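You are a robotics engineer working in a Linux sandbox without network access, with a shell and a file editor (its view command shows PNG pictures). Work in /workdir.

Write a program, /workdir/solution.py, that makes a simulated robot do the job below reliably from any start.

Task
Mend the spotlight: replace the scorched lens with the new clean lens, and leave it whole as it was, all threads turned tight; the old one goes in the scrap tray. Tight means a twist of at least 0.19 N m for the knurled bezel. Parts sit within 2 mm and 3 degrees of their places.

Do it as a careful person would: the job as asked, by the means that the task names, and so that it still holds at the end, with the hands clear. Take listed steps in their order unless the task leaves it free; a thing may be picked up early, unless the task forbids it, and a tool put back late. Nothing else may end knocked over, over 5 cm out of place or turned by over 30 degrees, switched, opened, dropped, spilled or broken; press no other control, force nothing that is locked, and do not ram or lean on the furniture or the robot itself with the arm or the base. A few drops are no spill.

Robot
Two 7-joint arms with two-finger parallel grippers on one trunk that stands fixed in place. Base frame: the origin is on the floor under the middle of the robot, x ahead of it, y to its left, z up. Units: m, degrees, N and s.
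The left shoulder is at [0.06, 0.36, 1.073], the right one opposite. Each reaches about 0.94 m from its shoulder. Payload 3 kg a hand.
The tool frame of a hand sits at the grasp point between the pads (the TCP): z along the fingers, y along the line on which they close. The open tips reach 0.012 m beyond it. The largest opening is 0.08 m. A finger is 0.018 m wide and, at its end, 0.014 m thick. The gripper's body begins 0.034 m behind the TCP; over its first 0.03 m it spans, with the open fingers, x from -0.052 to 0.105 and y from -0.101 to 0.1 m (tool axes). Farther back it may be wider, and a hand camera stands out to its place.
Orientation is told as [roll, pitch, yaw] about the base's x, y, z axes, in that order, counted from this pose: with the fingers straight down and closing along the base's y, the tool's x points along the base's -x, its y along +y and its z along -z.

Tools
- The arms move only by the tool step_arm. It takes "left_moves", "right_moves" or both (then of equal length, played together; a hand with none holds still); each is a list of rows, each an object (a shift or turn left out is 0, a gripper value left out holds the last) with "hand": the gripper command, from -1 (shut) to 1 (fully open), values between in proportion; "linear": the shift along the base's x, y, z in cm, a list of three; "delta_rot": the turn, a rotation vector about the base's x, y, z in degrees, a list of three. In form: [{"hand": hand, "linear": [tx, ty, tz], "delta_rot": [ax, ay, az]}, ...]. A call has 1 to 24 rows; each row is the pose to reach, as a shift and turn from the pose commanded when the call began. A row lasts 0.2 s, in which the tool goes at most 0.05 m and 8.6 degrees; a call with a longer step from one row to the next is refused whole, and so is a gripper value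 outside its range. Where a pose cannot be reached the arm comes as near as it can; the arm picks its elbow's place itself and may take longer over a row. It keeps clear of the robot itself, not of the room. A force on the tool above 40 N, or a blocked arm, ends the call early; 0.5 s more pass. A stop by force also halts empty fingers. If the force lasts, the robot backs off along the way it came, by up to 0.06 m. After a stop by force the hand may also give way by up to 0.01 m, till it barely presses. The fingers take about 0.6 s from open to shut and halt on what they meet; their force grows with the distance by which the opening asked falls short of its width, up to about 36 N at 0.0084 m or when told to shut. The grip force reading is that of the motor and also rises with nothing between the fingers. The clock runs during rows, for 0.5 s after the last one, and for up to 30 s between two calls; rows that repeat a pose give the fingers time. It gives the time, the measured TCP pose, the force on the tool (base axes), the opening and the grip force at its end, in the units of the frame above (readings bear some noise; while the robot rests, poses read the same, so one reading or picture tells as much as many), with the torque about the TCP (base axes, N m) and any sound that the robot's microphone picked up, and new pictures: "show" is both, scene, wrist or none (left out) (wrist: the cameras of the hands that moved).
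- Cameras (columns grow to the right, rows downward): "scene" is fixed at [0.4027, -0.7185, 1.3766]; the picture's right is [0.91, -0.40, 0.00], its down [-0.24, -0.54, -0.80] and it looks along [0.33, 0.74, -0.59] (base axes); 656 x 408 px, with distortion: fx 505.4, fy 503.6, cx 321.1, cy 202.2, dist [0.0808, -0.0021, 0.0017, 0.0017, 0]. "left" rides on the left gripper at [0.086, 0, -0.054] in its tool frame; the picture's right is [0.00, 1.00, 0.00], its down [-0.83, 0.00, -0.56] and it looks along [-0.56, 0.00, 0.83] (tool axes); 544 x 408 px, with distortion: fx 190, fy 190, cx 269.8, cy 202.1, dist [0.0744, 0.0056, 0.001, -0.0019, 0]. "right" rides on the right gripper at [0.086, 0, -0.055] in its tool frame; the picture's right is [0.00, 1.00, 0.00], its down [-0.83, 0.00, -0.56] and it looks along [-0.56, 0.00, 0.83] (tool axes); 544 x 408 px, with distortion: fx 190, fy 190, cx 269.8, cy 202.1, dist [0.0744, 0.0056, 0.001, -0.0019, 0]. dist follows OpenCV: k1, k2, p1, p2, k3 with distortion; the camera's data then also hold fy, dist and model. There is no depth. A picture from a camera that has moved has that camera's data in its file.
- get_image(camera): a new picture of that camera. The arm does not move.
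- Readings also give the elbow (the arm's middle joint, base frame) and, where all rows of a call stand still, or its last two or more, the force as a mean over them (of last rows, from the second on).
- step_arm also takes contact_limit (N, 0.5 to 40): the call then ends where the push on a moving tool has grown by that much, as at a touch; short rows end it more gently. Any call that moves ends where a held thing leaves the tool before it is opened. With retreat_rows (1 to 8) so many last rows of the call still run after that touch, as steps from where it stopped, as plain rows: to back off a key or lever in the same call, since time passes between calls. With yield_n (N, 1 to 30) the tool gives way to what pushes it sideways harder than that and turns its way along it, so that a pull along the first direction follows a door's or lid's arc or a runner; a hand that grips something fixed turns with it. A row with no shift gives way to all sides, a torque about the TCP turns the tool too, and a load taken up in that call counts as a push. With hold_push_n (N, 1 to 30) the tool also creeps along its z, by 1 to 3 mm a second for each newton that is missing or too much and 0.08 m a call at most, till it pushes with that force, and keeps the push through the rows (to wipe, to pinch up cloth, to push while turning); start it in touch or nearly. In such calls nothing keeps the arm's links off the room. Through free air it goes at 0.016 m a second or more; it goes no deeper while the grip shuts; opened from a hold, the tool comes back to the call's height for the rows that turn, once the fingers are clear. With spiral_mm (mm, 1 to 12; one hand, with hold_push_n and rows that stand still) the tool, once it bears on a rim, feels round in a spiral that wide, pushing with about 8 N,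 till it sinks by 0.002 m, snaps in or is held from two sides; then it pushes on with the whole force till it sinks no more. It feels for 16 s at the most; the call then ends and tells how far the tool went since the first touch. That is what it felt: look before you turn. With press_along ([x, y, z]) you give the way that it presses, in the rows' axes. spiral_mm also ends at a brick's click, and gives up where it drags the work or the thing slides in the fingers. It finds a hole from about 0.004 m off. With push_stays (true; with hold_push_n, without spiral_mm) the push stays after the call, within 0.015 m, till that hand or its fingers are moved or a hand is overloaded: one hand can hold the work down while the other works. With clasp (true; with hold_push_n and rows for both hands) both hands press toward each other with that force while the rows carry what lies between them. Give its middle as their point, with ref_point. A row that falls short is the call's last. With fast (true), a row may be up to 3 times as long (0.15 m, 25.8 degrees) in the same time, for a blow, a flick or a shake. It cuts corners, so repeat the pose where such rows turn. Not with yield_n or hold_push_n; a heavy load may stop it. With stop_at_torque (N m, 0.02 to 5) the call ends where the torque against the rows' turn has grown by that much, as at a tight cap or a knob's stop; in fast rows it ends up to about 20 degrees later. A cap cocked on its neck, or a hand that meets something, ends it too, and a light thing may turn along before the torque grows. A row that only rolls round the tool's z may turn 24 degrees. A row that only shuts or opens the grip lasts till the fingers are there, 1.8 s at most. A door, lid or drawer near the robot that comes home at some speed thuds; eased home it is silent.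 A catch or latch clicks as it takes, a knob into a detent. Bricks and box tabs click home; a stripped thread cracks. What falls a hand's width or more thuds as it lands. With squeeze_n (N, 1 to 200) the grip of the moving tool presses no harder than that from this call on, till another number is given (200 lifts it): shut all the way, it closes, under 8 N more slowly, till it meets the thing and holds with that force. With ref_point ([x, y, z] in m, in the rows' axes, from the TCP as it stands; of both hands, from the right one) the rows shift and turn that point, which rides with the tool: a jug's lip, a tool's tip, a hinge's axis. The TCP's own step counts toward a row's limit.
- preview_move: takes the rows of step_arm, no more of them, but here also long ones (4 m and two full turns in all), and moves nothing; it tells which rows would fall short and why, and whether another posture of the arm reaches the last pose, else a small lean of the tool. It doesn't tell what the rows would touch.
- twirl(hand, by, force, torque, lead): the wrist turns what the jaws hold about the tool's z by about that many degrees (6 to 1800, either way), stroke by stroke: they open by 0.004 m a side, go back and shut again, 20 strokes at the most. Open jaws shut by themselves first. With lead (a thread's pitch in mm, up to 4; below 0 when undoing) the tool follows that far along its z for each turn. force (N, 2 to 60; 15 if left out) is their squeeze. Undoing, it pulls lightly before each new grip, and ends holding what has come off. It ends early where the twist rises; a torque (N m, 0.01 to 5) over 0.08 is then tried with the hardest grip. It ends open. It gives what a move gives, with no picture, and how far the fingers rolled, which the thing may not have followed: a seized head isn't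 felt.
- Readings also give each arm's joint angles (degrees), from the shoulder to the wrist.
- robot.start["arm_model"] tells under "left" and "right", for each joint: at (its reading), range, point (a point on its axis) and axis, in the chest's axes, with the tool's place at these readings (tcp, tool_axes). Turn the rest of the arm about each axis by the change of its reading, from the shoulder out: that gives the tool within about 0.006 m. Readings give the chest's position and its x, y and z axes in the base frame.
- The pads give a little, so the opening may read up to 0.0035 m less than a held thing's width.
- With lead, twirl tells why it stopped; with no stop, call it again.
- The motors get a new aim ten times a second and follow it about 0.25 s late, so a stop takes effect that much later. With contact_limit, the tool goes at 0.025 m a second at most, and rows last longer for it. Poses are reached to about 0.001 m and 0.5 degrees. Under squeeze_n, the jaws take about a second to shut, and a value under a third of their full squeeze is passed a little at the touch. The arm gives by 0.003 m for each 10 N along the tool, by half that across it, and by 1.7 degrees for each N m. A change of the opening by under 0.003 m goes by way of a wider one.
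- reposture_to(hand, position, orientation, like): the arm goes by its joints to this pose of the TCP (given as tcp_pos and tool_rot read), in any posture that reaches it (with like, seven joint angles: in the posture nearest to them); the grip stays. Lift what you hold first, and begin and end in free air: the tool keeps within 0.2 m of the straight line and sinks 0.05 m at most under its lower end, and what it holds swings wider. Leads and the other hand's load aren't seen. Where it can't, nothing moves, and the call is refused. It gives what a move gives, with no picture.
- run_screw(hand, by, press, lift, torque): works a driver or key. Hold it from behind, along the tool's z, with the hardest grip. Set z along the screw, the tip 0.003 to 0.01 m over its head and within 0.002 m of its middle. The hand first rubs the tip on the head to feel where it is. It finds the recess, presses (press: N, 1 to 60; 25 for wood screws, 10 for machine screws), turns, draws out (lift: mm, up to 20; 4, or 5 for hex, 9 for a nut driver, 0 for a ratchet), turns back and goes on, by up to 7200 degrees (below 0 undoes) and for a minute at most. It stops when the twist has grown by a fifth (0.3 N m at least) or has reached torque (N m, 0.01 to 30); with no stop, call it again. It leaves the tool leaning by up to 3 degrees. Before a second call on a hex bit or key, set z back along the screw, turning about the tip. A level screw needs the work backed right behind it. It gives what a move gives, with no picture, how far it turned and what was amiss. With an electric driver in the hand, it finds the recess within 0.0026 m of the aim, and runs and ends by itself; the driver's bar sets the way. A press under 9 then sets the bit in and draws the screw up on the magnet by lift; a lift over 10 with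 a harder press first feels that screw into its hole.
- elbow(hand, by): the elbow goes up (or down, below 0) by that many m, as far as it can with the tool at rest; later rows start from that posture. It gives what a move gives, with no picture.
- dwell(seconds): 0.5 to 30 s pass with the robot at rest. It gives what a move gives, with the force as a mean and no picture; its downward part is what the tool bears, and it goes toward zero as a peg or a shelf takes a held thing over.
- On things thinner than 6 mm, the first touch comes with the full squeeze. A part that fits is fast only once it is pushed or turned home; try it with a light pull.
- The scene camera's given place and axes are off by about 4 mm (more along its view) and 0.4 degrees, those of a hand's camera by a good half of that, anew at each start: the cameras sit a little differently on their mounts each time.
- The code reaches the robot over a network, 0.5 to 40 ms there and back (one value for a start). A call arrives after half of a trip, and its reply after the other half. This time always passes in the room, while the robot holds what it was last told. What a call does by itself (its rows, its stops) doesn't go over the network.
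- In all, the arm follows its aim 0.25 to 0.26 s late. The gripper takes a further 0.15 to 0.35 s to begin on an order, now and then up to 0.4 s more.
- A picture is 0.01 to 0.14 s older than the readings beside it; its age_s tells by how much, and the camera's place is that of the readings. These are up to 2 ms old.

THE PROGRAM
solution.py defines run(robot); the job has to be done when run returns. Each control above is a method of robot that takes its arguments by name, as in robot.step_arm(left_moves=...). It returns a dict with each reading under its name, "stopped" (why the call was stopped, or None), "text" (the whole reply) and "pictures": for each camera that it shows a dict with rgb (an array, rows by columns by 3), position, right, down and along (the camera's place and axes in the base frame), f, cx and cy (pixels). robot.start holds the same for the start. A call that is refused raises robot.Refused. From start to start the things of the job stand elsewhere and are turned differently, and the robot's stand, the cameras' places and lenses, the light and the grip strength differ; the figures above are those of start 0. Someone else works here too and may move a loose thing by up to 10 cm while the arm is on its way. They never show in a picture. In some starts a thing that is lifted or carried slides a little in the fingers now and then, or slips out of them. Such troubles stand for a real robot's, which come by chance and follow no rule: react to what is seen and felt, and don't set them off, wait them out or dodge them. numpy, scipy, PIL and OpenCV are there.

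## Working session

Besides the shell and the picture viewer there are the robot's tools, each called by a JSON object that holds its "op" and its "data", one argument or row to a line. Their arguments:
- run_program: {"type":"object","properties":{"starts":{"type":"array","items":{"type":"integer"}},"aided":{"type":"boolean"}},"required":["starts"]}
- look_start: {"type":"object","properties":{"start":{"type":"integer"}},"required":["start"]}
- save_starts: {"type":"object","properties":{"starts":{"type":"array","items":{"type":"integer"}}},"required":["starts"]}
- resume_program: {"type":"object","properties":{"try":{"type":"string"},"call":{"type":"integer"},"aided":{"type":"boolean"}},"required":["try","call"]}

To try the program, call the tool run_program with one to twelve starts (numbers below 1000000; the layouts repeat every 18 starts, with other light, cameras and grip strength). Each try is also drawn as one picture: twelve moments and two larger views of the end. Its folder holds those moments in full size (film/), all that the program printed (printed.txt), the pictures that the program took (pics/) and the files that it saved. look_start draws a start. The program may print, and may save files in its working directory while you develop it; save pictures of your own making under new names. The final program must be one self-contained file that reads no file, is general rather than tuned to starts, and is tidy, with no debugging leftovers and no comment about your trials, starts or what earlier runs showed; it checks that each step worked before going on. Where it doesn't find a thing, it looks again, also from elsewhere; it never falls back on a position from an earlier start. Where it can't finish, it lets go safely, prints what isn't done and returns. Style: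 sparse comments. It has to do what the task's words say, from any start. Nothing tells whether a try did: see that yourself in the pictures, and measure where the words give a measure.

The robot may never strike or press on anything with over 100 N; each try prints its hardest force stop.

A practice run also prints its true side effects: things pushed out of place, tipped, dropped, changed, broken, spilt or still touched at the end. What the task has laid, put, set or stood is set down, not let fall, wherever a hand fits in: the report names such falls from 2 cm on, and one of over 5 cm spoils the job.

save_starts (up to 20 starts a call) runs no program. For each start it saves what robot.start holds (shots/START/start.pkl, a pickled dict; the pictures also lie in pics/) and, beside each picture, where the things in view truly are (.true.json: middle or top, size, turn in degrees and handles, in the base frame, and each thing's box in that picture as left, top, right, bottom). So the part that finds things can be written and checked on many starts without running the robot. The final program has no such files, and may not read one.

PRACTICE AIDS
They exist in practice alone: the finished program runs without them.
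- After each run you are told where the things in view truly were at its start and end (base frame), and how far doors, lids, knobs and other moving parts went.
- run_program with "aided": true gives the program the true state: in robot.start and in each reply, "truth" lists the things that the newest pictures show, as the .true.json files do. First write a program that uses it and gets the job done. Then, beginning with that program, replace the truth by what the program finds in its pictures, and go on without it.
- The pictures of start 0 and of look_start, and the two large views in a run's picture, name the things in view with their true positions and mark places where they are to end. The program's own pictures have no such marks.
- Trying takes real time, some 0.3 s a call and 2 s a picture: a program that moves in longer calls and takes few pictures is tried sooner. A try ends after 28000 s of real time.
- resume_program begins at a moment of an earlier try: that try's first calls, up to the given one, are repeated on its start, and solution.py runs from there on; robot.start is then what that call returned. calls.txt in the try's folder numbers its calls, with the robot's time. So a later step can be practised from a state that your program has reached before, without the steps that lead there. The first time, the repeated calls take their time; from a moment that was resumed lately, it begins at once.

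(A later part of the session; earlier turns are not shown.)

```bash
cd /workdir && ls && wc -l src/* && cat build.py ed.py && cat src/a_head.py src/b_view.py
```

```text
base1.py
build.py
data.py
dump.py
ed.py
keep
lib0.py
mk.py
mont.py
pics
runs
shots
solution.py
src
start0
t1.py
t10.py
t11.py
t12.py
t13.py
t14.py
t15.py
t2.py
t3.py
t4.py
t5.py
t6.py
t7.py
t8.py
t9.py
tl.py
tl2.py
tmp
vis0.py
x_drop.py
x_flip.py
   99 src/a_head.py
  114 src/b_view.py
  171 src/c_find.py
  130 src/d_hand.py
   91 src/e_bench.py
  533 src/f_job.py
   17 src/z_dbg.py
 1155 total
import sys,glob
mode=sys.argv[1] if len(sys.argv)>1 else 'dbg'
s=''.join(open(f).read() for f in sorted(glob.glob('src/[a-f]_*.py')))
if mode=='final': s=''.join(l for l in s.splitlines(True) if '#DBG' not in l)
else:
    s+=open('src/z_dbg.py').read()
    for f in sys.argv[2:]: s+='\n'+open(f).read()
open('solution.py','w').write(s); compile(s,'solution.py','exec'); print(len(s.splitlines()),'lines')
def rep(f,a,b,n=1):
    f={'a':'src/a_head.py','b':'src/b_view.py','c':'src/c_find.py','d':'src/d_hand.py','e':'src/e_bench.py','f':'src/f_job.py'}.get(f,f)
    s=open(f).read(); assert s.count(a)>=1,(f,a); assert n==0 or s.count(a)==n,(f,a,s.count(a)); open(f,'w').write(s.replace(a,b))
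def between(f,a,b,new):
    f={'a':'src/a_head.py','b':'src/b_view.py','c':'src/c_find.py','d':'src/d_hand.py','e':'src/e_bench.py','f':'src/f_job.py'}.get(f,f)
    s=open(f).read(); i=s.index(a); j=s.index(b,i) if b else len(s); open(f,'w').write(s[:i]+new+s[j:])
"""Mends the spotlight: bezel off, scorched lens into the tray, clean lens in, bezel on and tight."""
import itertools
from collections import namedtuple

import cv2
import numpy as np
from scipy import ndimage
from scipy.optimize import least_squares
from scipy.spatial.transform import Rotation

# Round parts: outer radius and height of the side, radius and rise of the circle on the top face,
# and from the middle down to the foot and up to the TCP of a hand that holds it.
Part = namedtuple("Part", "name radius height inner rise foot grip")
BEZEL = Part("bezel", 0.0285, 0.025, 0.017, 0.0, 0.0125, 0.004)
OLD = Part("scorched lens", 0.0204, 0.0146, 0.0153, 0.003, 0.0087, 0.011)
NEW = OLD._replace(name="clean lens")
TRAY = np.array([0.10, 0.12, 0.024])
TRAY_FLOOR = 0.004

# Heights on the spotlight, above the bench.
TOP, SEAT, RIM = 0.0974, 0.078, 0.0836
TRANSIT = 0.135

PITCH, THREAD, STROKE = 0.002, 1080, 240
TWIST = 0.38
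SQUEEZE = 25
TIPS = 0.0125
REACH = 0.713
LEANS = (0, 12, -12, 22, -22, 30, -28, 38, 45)
SWEEP = (-28, 48)

UP = np.array([0.0, 0.0, 1.0])
CELL = 0.0025
GRID = np.stack(np.meshgrid(np.arange(0.3, 1.15, CELL), np.arange(-0.55, 0.55, CELL), indexing="ij"), -1)


def at(p, z):
    return np.array([p[0], p[1], z], float)


def unit(v):
    return v / (np.linalg.norm(v, axis=-1, keepdims=True) + 1e-12)


def apart(p, q):
    return float(np.hypot(p[0] - q[0], p[1] - q[1]))


def frame(rpy):
    return Rotation.from_euler("xyz", rpy, degrees=True).as_matrix() @ np.diag([-1.0, 1.0, -1.0])


def tilt(axis):
    return float(np.degrees(np.arccos(np.clip(axis[2], -1, 1))))


def depth(part, degrees):
    """From the middle of a part tilted by so much down to its lowest point."""
    return part.radius * abs(np.sin(np.radians(degrees))) + part.foot * abs(np.cos(np.radians(degrees)))


def rim(axis, count):
    """Unit vectors round each axis, and the tangents that go with them."""
    u = unit(np.cross(axis, [0.13, 0.07, 0.0] + UP * (np.abs(axis[..., 2:]) < 0.8)))
    v = np.cross(axis, u)
    t = np.linspace(0, 2 * np.pi, count, endpoint=False)[:, None]
    u, v = u[..., None, :], v[..., None, :]
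    return np.cos(t) * u + np.sin(t) * v, np.cos(t) * v - np.sin(t) * u


def drum(radius, half_height):
    ring = rim(UP, 16)[0] * radius
    return np.vstack([ring - UP * half_height, ring + UP * half_height])


def block(*spans, gap=0.014):
    sides = [np.linspace(low, high, int(np.ceil((high - low) / gap)) + 1) for low, high in spans]
    return np.array(list(itertools.product(*sides)))


GRIPPER = np.vstack([block((-0.03, 0.03), (-0.101, 0.101), (-0.1, -0.034)),
                     block((-0.052, -0.03), (-0.03, 0.03), (-0.1, -0.045)),
                     block((0.03, 0.111), (-0.016, 0.016), (-0.085, -0.048)),
                     block((-0.045, 0.045), (-0.045, 0.045), (-0.25, -0.1), gap=0.03)])


def hand_points(opening):
    finger = np.vstack([block((-0.009, 0.009), (0.0, 0.014), (-0.006, 0.012), gap=0.007),
                        block((-0.009, 0.009), (0.006, 0.027), (-0.034, -0.018), gap=0.008)]) + [0, opening / 2, 0]
    return np.vstack([GRIPPER, finger, finger * [1, -1, 1]])


class Hitch(Exception):
    """A step did not work out; it may be tried again."""


class Slipped(Hitch):
    """The held part has left the fingers."""


def tones(rgb):
    """Redness, blueness and brightness on a log scale."""
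    log = np.log(cv2.GaussianBlur(rgb.astype(np.float32), (0, 0), 0.8) + 8)
    return np.dstack([log[..., 0] - log[..., 1], log[..., 2] - log[..., 1], log[..., 1]])


def wood_hue(rgb):
    """The bench's hue in this camera; the gripper's grey along the picture's foot gives the colour cast."""
    hues = tones(rgb)[..., :2]
    hue = np.median(hues[-35:], (0, 1)) + [0.06, -0.2]
    near = (np.abs(hues - hue) < [0.035, 0.06]).all(-1)
    return np.median(hues[near], 0) if near.sum() > 500 else hue


def sample(image, pixels):
    flat = pixels.reshape(-1, pixels.shape[-2], 2).astype(np.float32)
    return cv2.remap(image, flat, None, cv2.INTER_LINEAR).reshape(pixels.shape[:-1] + image.shape[2:])


class View:
    """A hand camera's picture, its colours sorted by how they differ from the bench's."""

    def __init__(self, picture, hue, tcp, axes, opening, load=None):
        self.given = np.array(picture["position"]), np.array([picture[k] for k in ("right", "down", "along")])
        self.focal = np.array([picture["f"], picture.get("fy", picture["f"])])
        self.middle = np.array([picture["cx"], picture["cy"]])
        self.dist = picture.get("dist", [0] * 5)
        self.shape = picture["rgb"].shape[:2]
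        self.tcp, self.axes = tcp, axes
        self.correct(np.zeros(6))

        clear = np.ones(self.shape, bool)
        clear[int(0.85 * self.shape[0]):] = False
        finger = ((0.004, 0.011), (0.015, 0.011), (0.004, -0.006), (0.035, -0.02), (0.012, -0.04), (0.05, -0.04))
        for side in (-1, 1):
            corners = [(x, side * (opening / 2 + y), z) for x in (-0.01, 0.01) for y, z in finger]
            clear &= ~self.hull(tcp + corners @ axes.T)
        self.clear = clear.astype(np.float32)
        if load:
            clear &= ~self.hull(tcp + (drum(load.radius + 0.003, load.foot + 0.003) + UP * load.grip) @ axes.T)

        tone = tones(picture["rgb"])
        red, blue, light = tone[..., 0] - hue[0], tone[..., 1] - hue[1], tone[..., 2]
        woody = (np.abs(red) < 0.035) & (np.abs(blue) < 0.075)
        light = light - np.median(light[woody] if woody.sum() > 500 else light)
        masks = {
            "seen": True,
            "bare": woody & (light > -0.75) | (red < -0.15) & (blue > 0.33),
            "dark": (light < -0.5) & (blue > 0.1),
            "tray": (red > 0.07) & (red < 0.33) & (blue < -0.42),
            BEZEL: (blue > 0.1) & (blue < 0.34) & (np.abs(red + 0.06) < 0.07) & (light > -0.85),
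            NEW: (red < -0.22) & (blue < 0.05) & (blue > red),
            OLD: (red > -0.04) & (red < 0.25) & (blue < -0.04) & (blue > -0.42) & (light < -0.3) & (light > -1.5),
        }
        self.masks = {key: (mask & clear).astype(np.float32) for key, mask in masks.items()}
        self.light = light
        self.slopes = [cv2.Sobel(tone * np.float32([2, 2, 1]), cv2.CV_32F, 1 - k, k, scale=1 / 8) for k in (0, 1)]

    def correct(self, error):
        place, axes = self.given
        self.place = place + error[:3] @ axes
        self.turn = Rotation.from_rotvec(error[3:]).as_matrix() @ axes

    def project(self, points):
        q = (points - self.place) @ self.turn.T
        ahead = np.maximum(q[..., 2], 1e-3)
        x, y = q[..., 0] / ahead, q[..., 1] / ahead
        k1, k2, p1, p2, k3 = self.dist
        r = x * x + y * y
        gain = 1 + r * (k1 + r * (k2 + r * k3))
        bent = np.stack([x * gain + 2 * p1 * x * y + p2 * (r + 2 * x * x),
                         y * gain + p1 * (r + 2 * y * y) + 2 * p2 * x * y], -1)
        return np.clip(bent * self.focal + self.middle, -5000, 5000)

    def hull(self, points):
        pixels = self.project(points).round().astype(np.int32)
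        return cv2.fillConvexPoly(np.zeros(self.shape, np.uint8), cv2.convexHull(pixels), 1) > 0

    def plan_view(self, z, *keys):
        """The masks as they would look from above if all they show lay at height z."""
        pixels = self.project(np.dstack([GRID, np.full(GRID.shape[:2], z)]))
        return [sample(self.masks[key], pixels) for key in keys]

    def edges(self, points, along):
        """How clearly the picture has an edge along the given ways at these points, and which of them it shows."""
        pixels = self.project(points)
        way = unit(self.project(points + 1e-4 * along) - pixels)
        gx, gy = (sample(slope, pixels) for slope in self.slopes)
        across = np.linalg.norm(gx * way[..., 1:] - gy * way[..., :1], axis=-1)
        lengthwise = np.linalg.norm(gx * way[..., :1] + gy * way[..., 1:], axis=-1)
        return (across - lengthwise) / (across + lengthwise + 0.06), sample(self.clear, pixels)

    def outline(self, part, centres, axes):
        """How well the edges in the picture follow the part's outline, for each of the poses."""
        out, along = rim(axes, 40)
        centres, axes = centres[:, None], axes[:, None]
        sight = self.place - centres
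        above = (sight * axes).sum(-1)
        facing = (sight * out).sum(-1) > part.radius
        half = part.height / 2
        lines = [(part.radius * out + half * axes, along, facing | (above > half)),
                 (part.radius * out - half * axes, along, facing | (above < -half))]
        if part.inner:
            lines.append((part.inner * out + (half + part.rise) * axes, along, above > half + part.rise + 0 * facing))
        aside = sight - above[..., None] * axes
        cos = np.minimum(1, part.radius / (np.linalg.norm(aside, axis=-1, keepdims=True) + 1e-9))
        heights = np.linspace(-0.8, 0.8, 10)[:, None] * half * axes
        for side in (-1, 1):
            flank = cos * unit(aside) + side * np.sqrt(1 - cos ** 2) * np.cross(axes, unit(aside))
            lines.append((part.radius * flank + heights, axes + 0 * heights, (cos + 0 * heights)[..., 0] < 0.6))
        offsets, along, shown = (np.concatenate(column, 1) for column in zip(*lines))
        marks, clear = self.edges(centres + offsets, along)
        return (shown * clear * marks).sum(-1) / np.maximum((shown * clear).sum(-1), 70)
```

```bash
cd /workdir && cat src/c_find.py
```

```text
Pose = namedtuple("Pose", "centre axis score")


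class Tray(namedtuple("Tray", "centre turn")):
    def beyond(self, points):
        """How far the points lie outside the rim; below 0 inside."""
        x, y = points[..., 0] - self.centre[0], points[..., 1] - self.centre[1]
        cos, sin = np.cos(self.turn), np.sin(self.turn)
        return np.maximum(np.abs(x * cos + y * sin) - TRAY[0] / 2, np.abs(y * cos - x * sin) - TRAY[1] / 2)


def fit(views, part, centre, axis, shifts, leans=()):
    """The pose that fits the edges best. Shifts of the centre and leans of the axis are (step, steps each way)."""
    steps = np.array([np.r_[step, 0, 0, 0] for step, _ in shifts] + [np.r_[0, 0, 0, step] for step, _ in leans])
    ranges = [range(-count, count + 1) for _, count in (*shifts, *leans)]
    best = np.r_[centre, axis]
    for _ in range(8):
        poses = best + np.array(list(itertools.product(*ranges))) @ steps
        poses[:, 3:] = unit(poses[:, 3:])
        scores = np.concatenate([np.mean([view.outline(part, some[:, :3], some[:, 3:]) for view in views], 0)
                                 for some in np.array_split(poses, len(poses) // 2000 + 1)])
        best = poses[scores.argmax()]
        steps = steps * 0.7
        ranges = [range(-2, 3) if len(steps) < 4 else range(-1, 2)] * len(steps)
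    return Pose(best[:3], best[3:], float(scores.max()))


def level(count):
    return [(step, count) for step in np.eye(3)[:2] * 0.001]


def fit_fallen(views, part, p, floor):
    """The pose of a part near p that may lie flat, lean on something or stand on its edge; the axis has no sign."""
    part, seeds = part._replace(inner=0), []
    shifts = block((-0.02, 0.02), (-0.02, 0.02), (0, 0), gap=0.0025)
    for lean, count in ((0, 1), (18, 10), (38, 16), (62, 20), (90, 24)):
        for heading in np.linspace(0, 180 if lean == 90 else 360, count, endpoint=False):
            axis, centres = -frame([0, lean, heading])[:, 2], at(p, floor + depth(part, lean)) + shifts
            scores = np.mean([view.outline(part, centres, axis + 0 * centres) for view in views], 0)
            seeds.append(Pose(centres[scores.argmax()], axis, scores.max()))
    poses = [fit(views, part, seed.centre, seed.axis, [(step, 2) for step in np.eye(3) * [0.001, 0.001, 0.002]],
                 [(step, 1) for step in rim(seed.axis, 4)[0][:2] * 0.1])
             for seed in seeds[:1] + sorted(seeds, key=lambda seed: -seed.score)[:4]]
    return max(poses, key=lambda pose: pose.score)


def face_up(view, part, centre):
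    """Whether the near side of the inner circle shows: the bezel's window as an edge, a lens's boss as a dark line."""
    out, along = rim(UP, 60)
    near = out @ unit(at(view.place - centre, 0)) > 0.3
    radii = part.inner + np.arange(-9, 5)[:, None, None] * 0.0005
    points = centre + radii * out[near] + UP * (part.height + part.rise) / 2
    if part is BEZEL:
        return view.edges(points, along[near])[0][5:11].max(0).mean() > 0.45
    beyond = sample(view.light, view.project(points + 0.0025 * out[near]))
    light = sample(view.light, view.project(points))
    return (np.minimum(light[:-5], beyond[5:]) - light[5:]).max(0).mean() > 0.025


def disc(inner, outer):
    r = np.hypot(*np.mgrid[-20:21, -20:21]) * CELL
    kernel = ((r >= inner) & (r <= outer)).astype(np.float32)
    return kernel / kernel.sum()


def spread(image, kernel):
    return cv2.filter2D(image, -1, kernel, borderType=cv2.BORDER_CONSTANT)


def likeness(view, part, z):
    """For each cell of the grid, how much its colours look like the part with its middle at height z."""
    if part is BEZEL:
        own, bare = view.plan_view(z + part.height / 2, part, "bare")
        ring = disc(0.019, 0.026)
        return spread(own, ring - 0.5 * disc(0, 0.013) - 0.5 * disc(0.033, 0.04)) - spread(bare, ring)
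    own, bare, grey = view.plan_view(z + part.height / 4, part, "bare", BEZEL)
    return (spread(own, disc(0, 0.021)) - spread(own + 0.6 * grey, disc(0.029, 0.037))
            - spread(bare * (1 - own), disc(0, 0.017)))


def blob(view, part, z):
    """For each cell of the grid, how well it passes for a patch of the part's colour and size, however that lies."""
    return spread(view.plan_view(z, part)[0], disc(0, part.radius) - disc(part.radius + 0.01, part.radius + 0.02))


def peaks(scores, least, count):
    smooth = cv2.GaussianBlur(scores, (0, 0), 1.5)
    cells = np.argwhere((smooth == ndimage.maximum_filter(smooth, 13)) & (scores > least))
    return [(GRID[tuple(c)], float(scores[tuple(c)])) for c in sorted(cells, key=lambda c: -scores[tuple(c)])[:count]]


def find_spotlight(views):
    """The bezel's grey ring, in the same place in all views and with a dark foot below it."""
    found = []
    for z in np.arange(0.74, 0.95, 0.006):
        ring = np.mean([likeness(view, BEZEL, z - BEZEL.foot) for view in views], 0)
        foot = np.mean([np.subtract(*view.plan_view(z - TOP, "dark", "bare")) for view in views], 0)
        found += [(score, at(p, z)) for p, score in peaks(ring + 0.5 * spread(foot, disc(0, 0.04)), 0.5, 1)]
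    if not found:
        return None
    top = max(found, key=lambda f: f[0])[1]
    pose = fit(views, BEZEL, top - UP * BEZEL.foot, UP, [(step, 4) for step in np.eye(3) * 0.0015])
    return pose.centre if pose.score > 0.4 else None


def tray_marks(view, bench):
    """Where a picture shows yellow at the heights of both the tray's foot and its rim, and where bench at each."""
    foot, top = (view.plan_view(bench + z, "tray", "bare") for z in (0, TRAY[2]))
    steep = np.linalg.norm(GRID - view.place[:2], axis=-1) < 2.5 * (view.place[2] - bench - TRAY[2])
    return np.minimum(foot[0], top[0]) * steep, foot[1] * steep, top[1] * steep


def find_tray(views, bench):
    """Middle and turn of the yellow rectangle."""
    marks = [tray_marks(view, bench) for view in views]
    evidence = np.mean([yellow - np.maximum(*bare) for yellow, *bare in marks], 0)
    cells = np.dstack(np.mgrid[-40:41, -40:41]) * CELL
    best, tray = 0.75, None
    for turn in np.radians(np.arange(0, 180, 5)):
        beyond = Tray((0, 0), turn).beyond(cells)
        inside, band = beyond < 0, (beyond > 0.003) & (beyond < 0.018)
        scores = spread(evidence, np.float32(inside / inside.sum() - 0.6 * band / band.sum()))
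        if scores.max() > best:
            best, tray = scores.max(), Tray(GRID[np.unravel_index(scores.argmax(), scores.shape)], turn)
    return tray


def tray_moved(view, tray, bench):
    yellow, _, bare = tray_marks(view, bench)
    beyond = tray.beyond(GRID)
    return (bare[beyond < -0.008].sum() + yellow[(beyond > 0.008) & (beyond < 0.1)].sum()) * CELL ** 2 > 0.0005


def sighted(view, point, across, along):
    """Shifts across and along the line of sight."""
    ray = unit(point - view.place)
    side = unit(np.cross(ray, view.turn[1]))
    return [(side * 0.0008, across), (np.cross(ray, side) * 0.0008, across), (ray * 0.003, along)]


def calibrate(views, centre):
    """The camera's mounting error and the bezel's middle, from views all round it; its height is known."""
    error = np.zeros(6)
    for across, along in ((9, 3), (2, 1)):
        poses = [fit([view], BEZEL, centre, UP, sighted(view, centre, across, along)) for view in views]
        sights = [(view, view.turn @ (pose.centre - view.place)) for view, pose in zip(views, poses) if pose.score > 0.3]
        if len(sights) < 3:
            raise Hitch("the bezel is not seen clearly from close by")

        def misfit(x):
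            result = [x[:3] / 0.0025, x[3:6] / 0.0045]
            for view, seen in sights:
                view.correct(x[:6])
                expected = view.turn @ (at(x[6:], centre[2]) - view.place)
                result += [(unit(expected) - unit(seen)) / 0.0015, [np.log(np.linalg.norm(expected) / np.linalg.norm(seen)) / 0.008]]
            return np.concatenate(result)

        solved = least_squares(misfit, np.r_[error, centre[:2]], loss="soft_l1", x_scale=0.001)
        error, centre = solved.x[:6], at(solved.x[6:], centre[2])
        for view in views:
            view.correct(error)
    return error, centre


def in_hand(view, part):
    """Pose of a part between the fingers, where it can only slide along them and pivot."""
    x, y, z = view.axes.T
    centre = view.tcp + z * part.grip
    ray = unit(centre - view.place - y * (y @ (centre - view.place)))
    return fit([view], part, centre, -z, [(np.cross(ray, y) * 0.0009, 13), (ray * 0.003, 5)], [(x * 0.09, 7)])
```

```bash
cd /workdir && cat src/d_hand.py src/e_bench.py
```

```text
class Hand:
    """One arm. p and e are the commanded TCP place and roll, pitch, yaw; the yaw is not wrapped."""

    def __init__(self, robot, side):
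        self.robot, self.side, self.reply = robot, side, robot.start
        self.sign = 1 if side == "right" else -1
        self.shoulder = np.array(robot.start["chest position"]) + [0.06, -0.36 * self.sign, 0]
        self.hue, self.camera_error = None, np.zeros(6)
        self.load, self.hang, self.lean = None, 0.0, 0.0
        self.parked = False
        self.sync()

    def read(self, name):
        return np.array(self.reply[f"{self.side}_{name}"], float)

    def bearing(self, p):
        return float(np.degrees(np.arctan2(p[1] - self.shoulder[1], p[0] - self.shoulder[0])))

    def yaws(self, p):
        """The least and greatest yaw that the wrist allows at p, with some room to spare."""
        return sorted(self.bearing(p) + self.sign * np.array([-70, 170]))

    def stretch(self, p, e):
        z = frame(e)[:, 2]
        wrist = p - 0.207 * z - self.shoulder
        return np.linalg.norm(wrist - 0.088 * unit(wrist - z * (wrist @ z)))

    def sync(self):
        self.p, self.e = self.read("tcp_pos"), self.read("tool_rot")
        rough = self.bearing(self.p) - self.sign * self.read("joint angles")[6]
        self.e[2] += 360 * np.round((rough - self.e[2]) / 360)

    def step(self, rows, **options):
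        """Plays the rows and tells whether they ran to their end."""
        self.parked = False
        self.reply = self.robot.step_arm(**{f"{self.side}_moves": rows}, **options)
        stopped = self.reply["stopped"] or ""
        log(self, rows, options)  #DBG
        if stopped:
            self.sync()
        if self.load and ("left the tool" in stopped or self.read("gripper_width") < 0.008):
            part, self.load = self.load, None
            raise Slipped(part, self.read("tcp_pos"))
        return not stopped

    def rest(self, **options):
        return self.step([{"linear": [0, 0, 0]}] * 2, **options)

    def follow(self, waypoints, stride=0.04, swing=8, **options):
        path, (p, e) = [], (self.p, self.e)
        for q, a in waypoints:
            count = max(1, int(np.ceil(max(np.linalg.norm(q - p) / stride, np.linalg.norm(a - e) / swing))))
            path += [(p + (q - p) * k / count, e + (a - e) * k / count) for k in range(1, count + 1)]
            p, e = q, a
        while path:
            count = min(24, len(path))
            while abs(path[count - 1][1][2] - self.e[2]) > 170:
                count -= 1
            rows = [{"linear": list(100 * (q - self.p)),
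                     "delta_rot": list(Rotation.from_matrix(frame(a) @ frame(self.e).T).as_rotvec(degrees=True))}
                    for q, a in path[:count]]
            (self.p, self.e), path = path[count - 1], path[count:]
            if not self.step(rows, **options):
                return False
            if np.linalg.norm(self.read("tcp_pos") - self.p) > 0.004:
                self.rest()
            if np.linalg.norm(self.read("tcp_pos") - self.p) > 0.006:
                self.sync()
                raise Hitch(f"the {self.side} arm fell short")
        return True

    def go(self, p=None, e=None, **options):
        p, e = self.p if p is None else p, self.e if e is None else e
        return self.follow([(np.array(p, float), np.array(e, float))], **options)

    def move(self, p=None, e=None, **options):
        if not self.go(p, e, **options):
            raise Hitch(f"the {self.side} hand met something")

    def roll(self, yaw, swing=22, **options):
        """Turns the upright hand about its own axis."""
        if np.abs(self.e[:2]).max() > 0.01:
            self.move(e=[0, 0, self.e[2]])
        try:
            return self.go(e=[0, 0, yaw], swing=swing, **options)
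        except self.robot.Refused:
            self.sync()
            return self.go(e=[0, 0, yaw], **options)

    def settle(self, p):
        """Takes up the last millimetre that friction leaves."""
        self.move(p)
        for _ in range(3):
            miss = p - self.read("tcp_pos")
            if np.hypot(*miss[:2]) < 0.0006 and abs(miss[2]) < 0.001:
                break
            self.step([{"linear": list(65 * miss)}])

    def lower(self, z):
        if not self.go(at(self.p, z), stride=0.005, contact_limit=4):
            raise Hitch(f"the {self.side} hand met something on its way down")

    def feel(self, z):
        """Goes down slowly, to z at most; the TCP's height at the touch, or None."""
        if self.go(at(self.p, z), stride=0.0015, contact_limit=3):
            return None
        return float(self.read("tcp_pos")[2])

    def open(self, width=0.08):
        self.load = None
        self.step([{"hand": float(np.clip(width / 0.04 - 1, -1, 1))}])

    def shut(self, part):
        self.step([{"hand": -1}], squeeze_n=SQUEEZE)
        if abs(self.read("gripper_width") - 2 * part.radius) > 0.004:
            self.open()
            raise Hitch(f"the fingers did not close on the {part.name}")

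    def look(self):
        self.rest(show="wrist")
        picture = self.reply["pictures"][self.side]
        if self.hue is None:
            self.hue = wood_hue(picture["rgb"])
        view = View(picture, self.hue, self.read("tcp_pos"), frame(self.read("tool_rot")),
                    float(self.read("gripper_width")), self.load)
        view.correct(self.camera_error)
        keep(self)  #DBG
        return view


class Bench:
    """What is known of the bench: its height, where the things are, and how tall the clutter on it is."""

    def __init__(self, z, spot):
        self.z, self.spot = z, spot
        self.parts, self.tray = {}, None
        self.clutter = np.full(GRID.shape[:2], 0.12, np.float32)

    def carve(self, view):
        """Where a line of sight ends on the bare bench or in the tray, nothing stands as high as that line."""
        if view.place[2] < self.z + 0.13:
            return
        mirror = view.hull(at(self.spot, self.z + SEAT) + drum(0.034, 0.024))
        bare = view.masks["bare"] * ~mirror
        bare, low = (cv2.erode(mask, np.ones((4, 4))) for mask in (bare, bare + view.masks["tray"]))
        for height in (0.0, 0.015, 0.03, 0.045, 0.06, 0.08, 0.1):
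            pixels = view.project(np.dstack([GRID, np.full(GRID.shape[:2], self.z + height)]))
            free = sample(bare if height < TRAY[2] else low, pixels) > 0.9
            self.clutter[free] = np.minimum(self.clutter[free], height)

    def on_bench(self):
        """How far each cell lies behind the front edge."""
        wood = ndimage.binary_opening(self.clutter == 0, iterations=3)
        edge = ndimage.median_filter(np.where(wood.any(0), wood.argmax(0), 0), 121)
        return GRID[..., 0] - GRID[edge, 0, 0]

    def heights(self, without=None):
        heights = np.where(self.on_bench() > 0.01, self.clutter, 0)
        from_spot = np.linalg.norm(GRID - self.spot, axis=-1)
        heights[from_spot < 0.068] = 0.004
        if self.tray:
            beyond = self.tray.beyond(GRID)
            heights[beyond < 0.008] = 0
            heights[beyond < 0] = TRAY[2]
            heights[beyond < -0.004] = TRAY_FLOOR
        for part, pose in self.parts.items():
            off = np.linalg.norm(GRID - pose.centre[:2], axis=-1)
            if part is without:
                near = (off < part.radius + 0.01) & (self.tray.beyond(GRID) > 0 if self.tray else True)
                heights[near] = 0
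            else:
                heights[off < part.radius] = pose.centre[2] - self.z + part.foot
        heights[from_spot < 0.035] = TOP
        return heights

    def ground(self, p):
        """The height of what a part at p lies on."""
        if self.tray and self.tray.beyond(np.asarray(p)) < -0.01:
            return self.z + TRAY_FLOOR
        return self.z

    def on_spotlight(self, p):
        return apart(p, self.spot) < 0.03

    def traces(self, view, part, hint):
        """Places where the part may have come to rest, the likeliest first."""
        found = []
        for floor in (self.z, self.z + RIM):
            for p, alike in peaks(blob(view, part, floor + 0.7 * part.radius) * (self.on_bench() > 0), 0.3, 5):
                if self.on_spotlight(p) == (floor > self.z):
                    pose = fit_fallen([view], part, p, floor)
                    found.append(pose._replace(score=alike + 2 * pose.score - 0.7 * apart(p, hint)))
        say('      traces', part.name, [(f.centre, round(f.score, 2)) for f in found])  #DBG
        return [pose for pose in sorted(found, key=lambda pose: -pose.score) if pose.score > 1]

    def locate(self, views, part, hint=None):
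        """A part that lies flat on the bench or in the tray; close to the hint, less evidence will do."""
        scores = np.mean([likeness(view, part, self.z + part.foot) for view in views], 0)
        best, found = 1.5, None
        for p, alike in peaks(scores, 0.3, 4):
            pose = fit(views, part, at(p, self.ground(p) + part.foot), UP, level(9))
            off = apart(p, self.spot if hint is None else hint)
            score = alike + 2 * pose.score + 0.3 * (off < 0.015) - 2 * max(0.0, off - 0.25)
            say('      cand', part.name, p, round(alike, 2), round(pose.score, 2), round(score, 2))  #DBG
            if score > best and not self.on_spotlight(p):
                best, found = score, pose
        return found


def widen(heights, margin):
    size = 2 * int(round(margin / CELL)) + 1
    return cv2.dilate(heights, cv2.getStructuringElement(cv2.MORPH_ELLIPSE, (size, size)))


def least_height(heights, p, points):
    """How high over the bench the TCP must be at p for these points round it to clear the heights."""
    cells = np.round((points[:, :2] + p[:2] - GRID[0, 0]) / CELL).astype(int)
    rows, columns = np.clip(cells, 0, np.array(heights.shape) - 1).T
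    return float((heights[rows, columns] - points[:, 2]).max())
```

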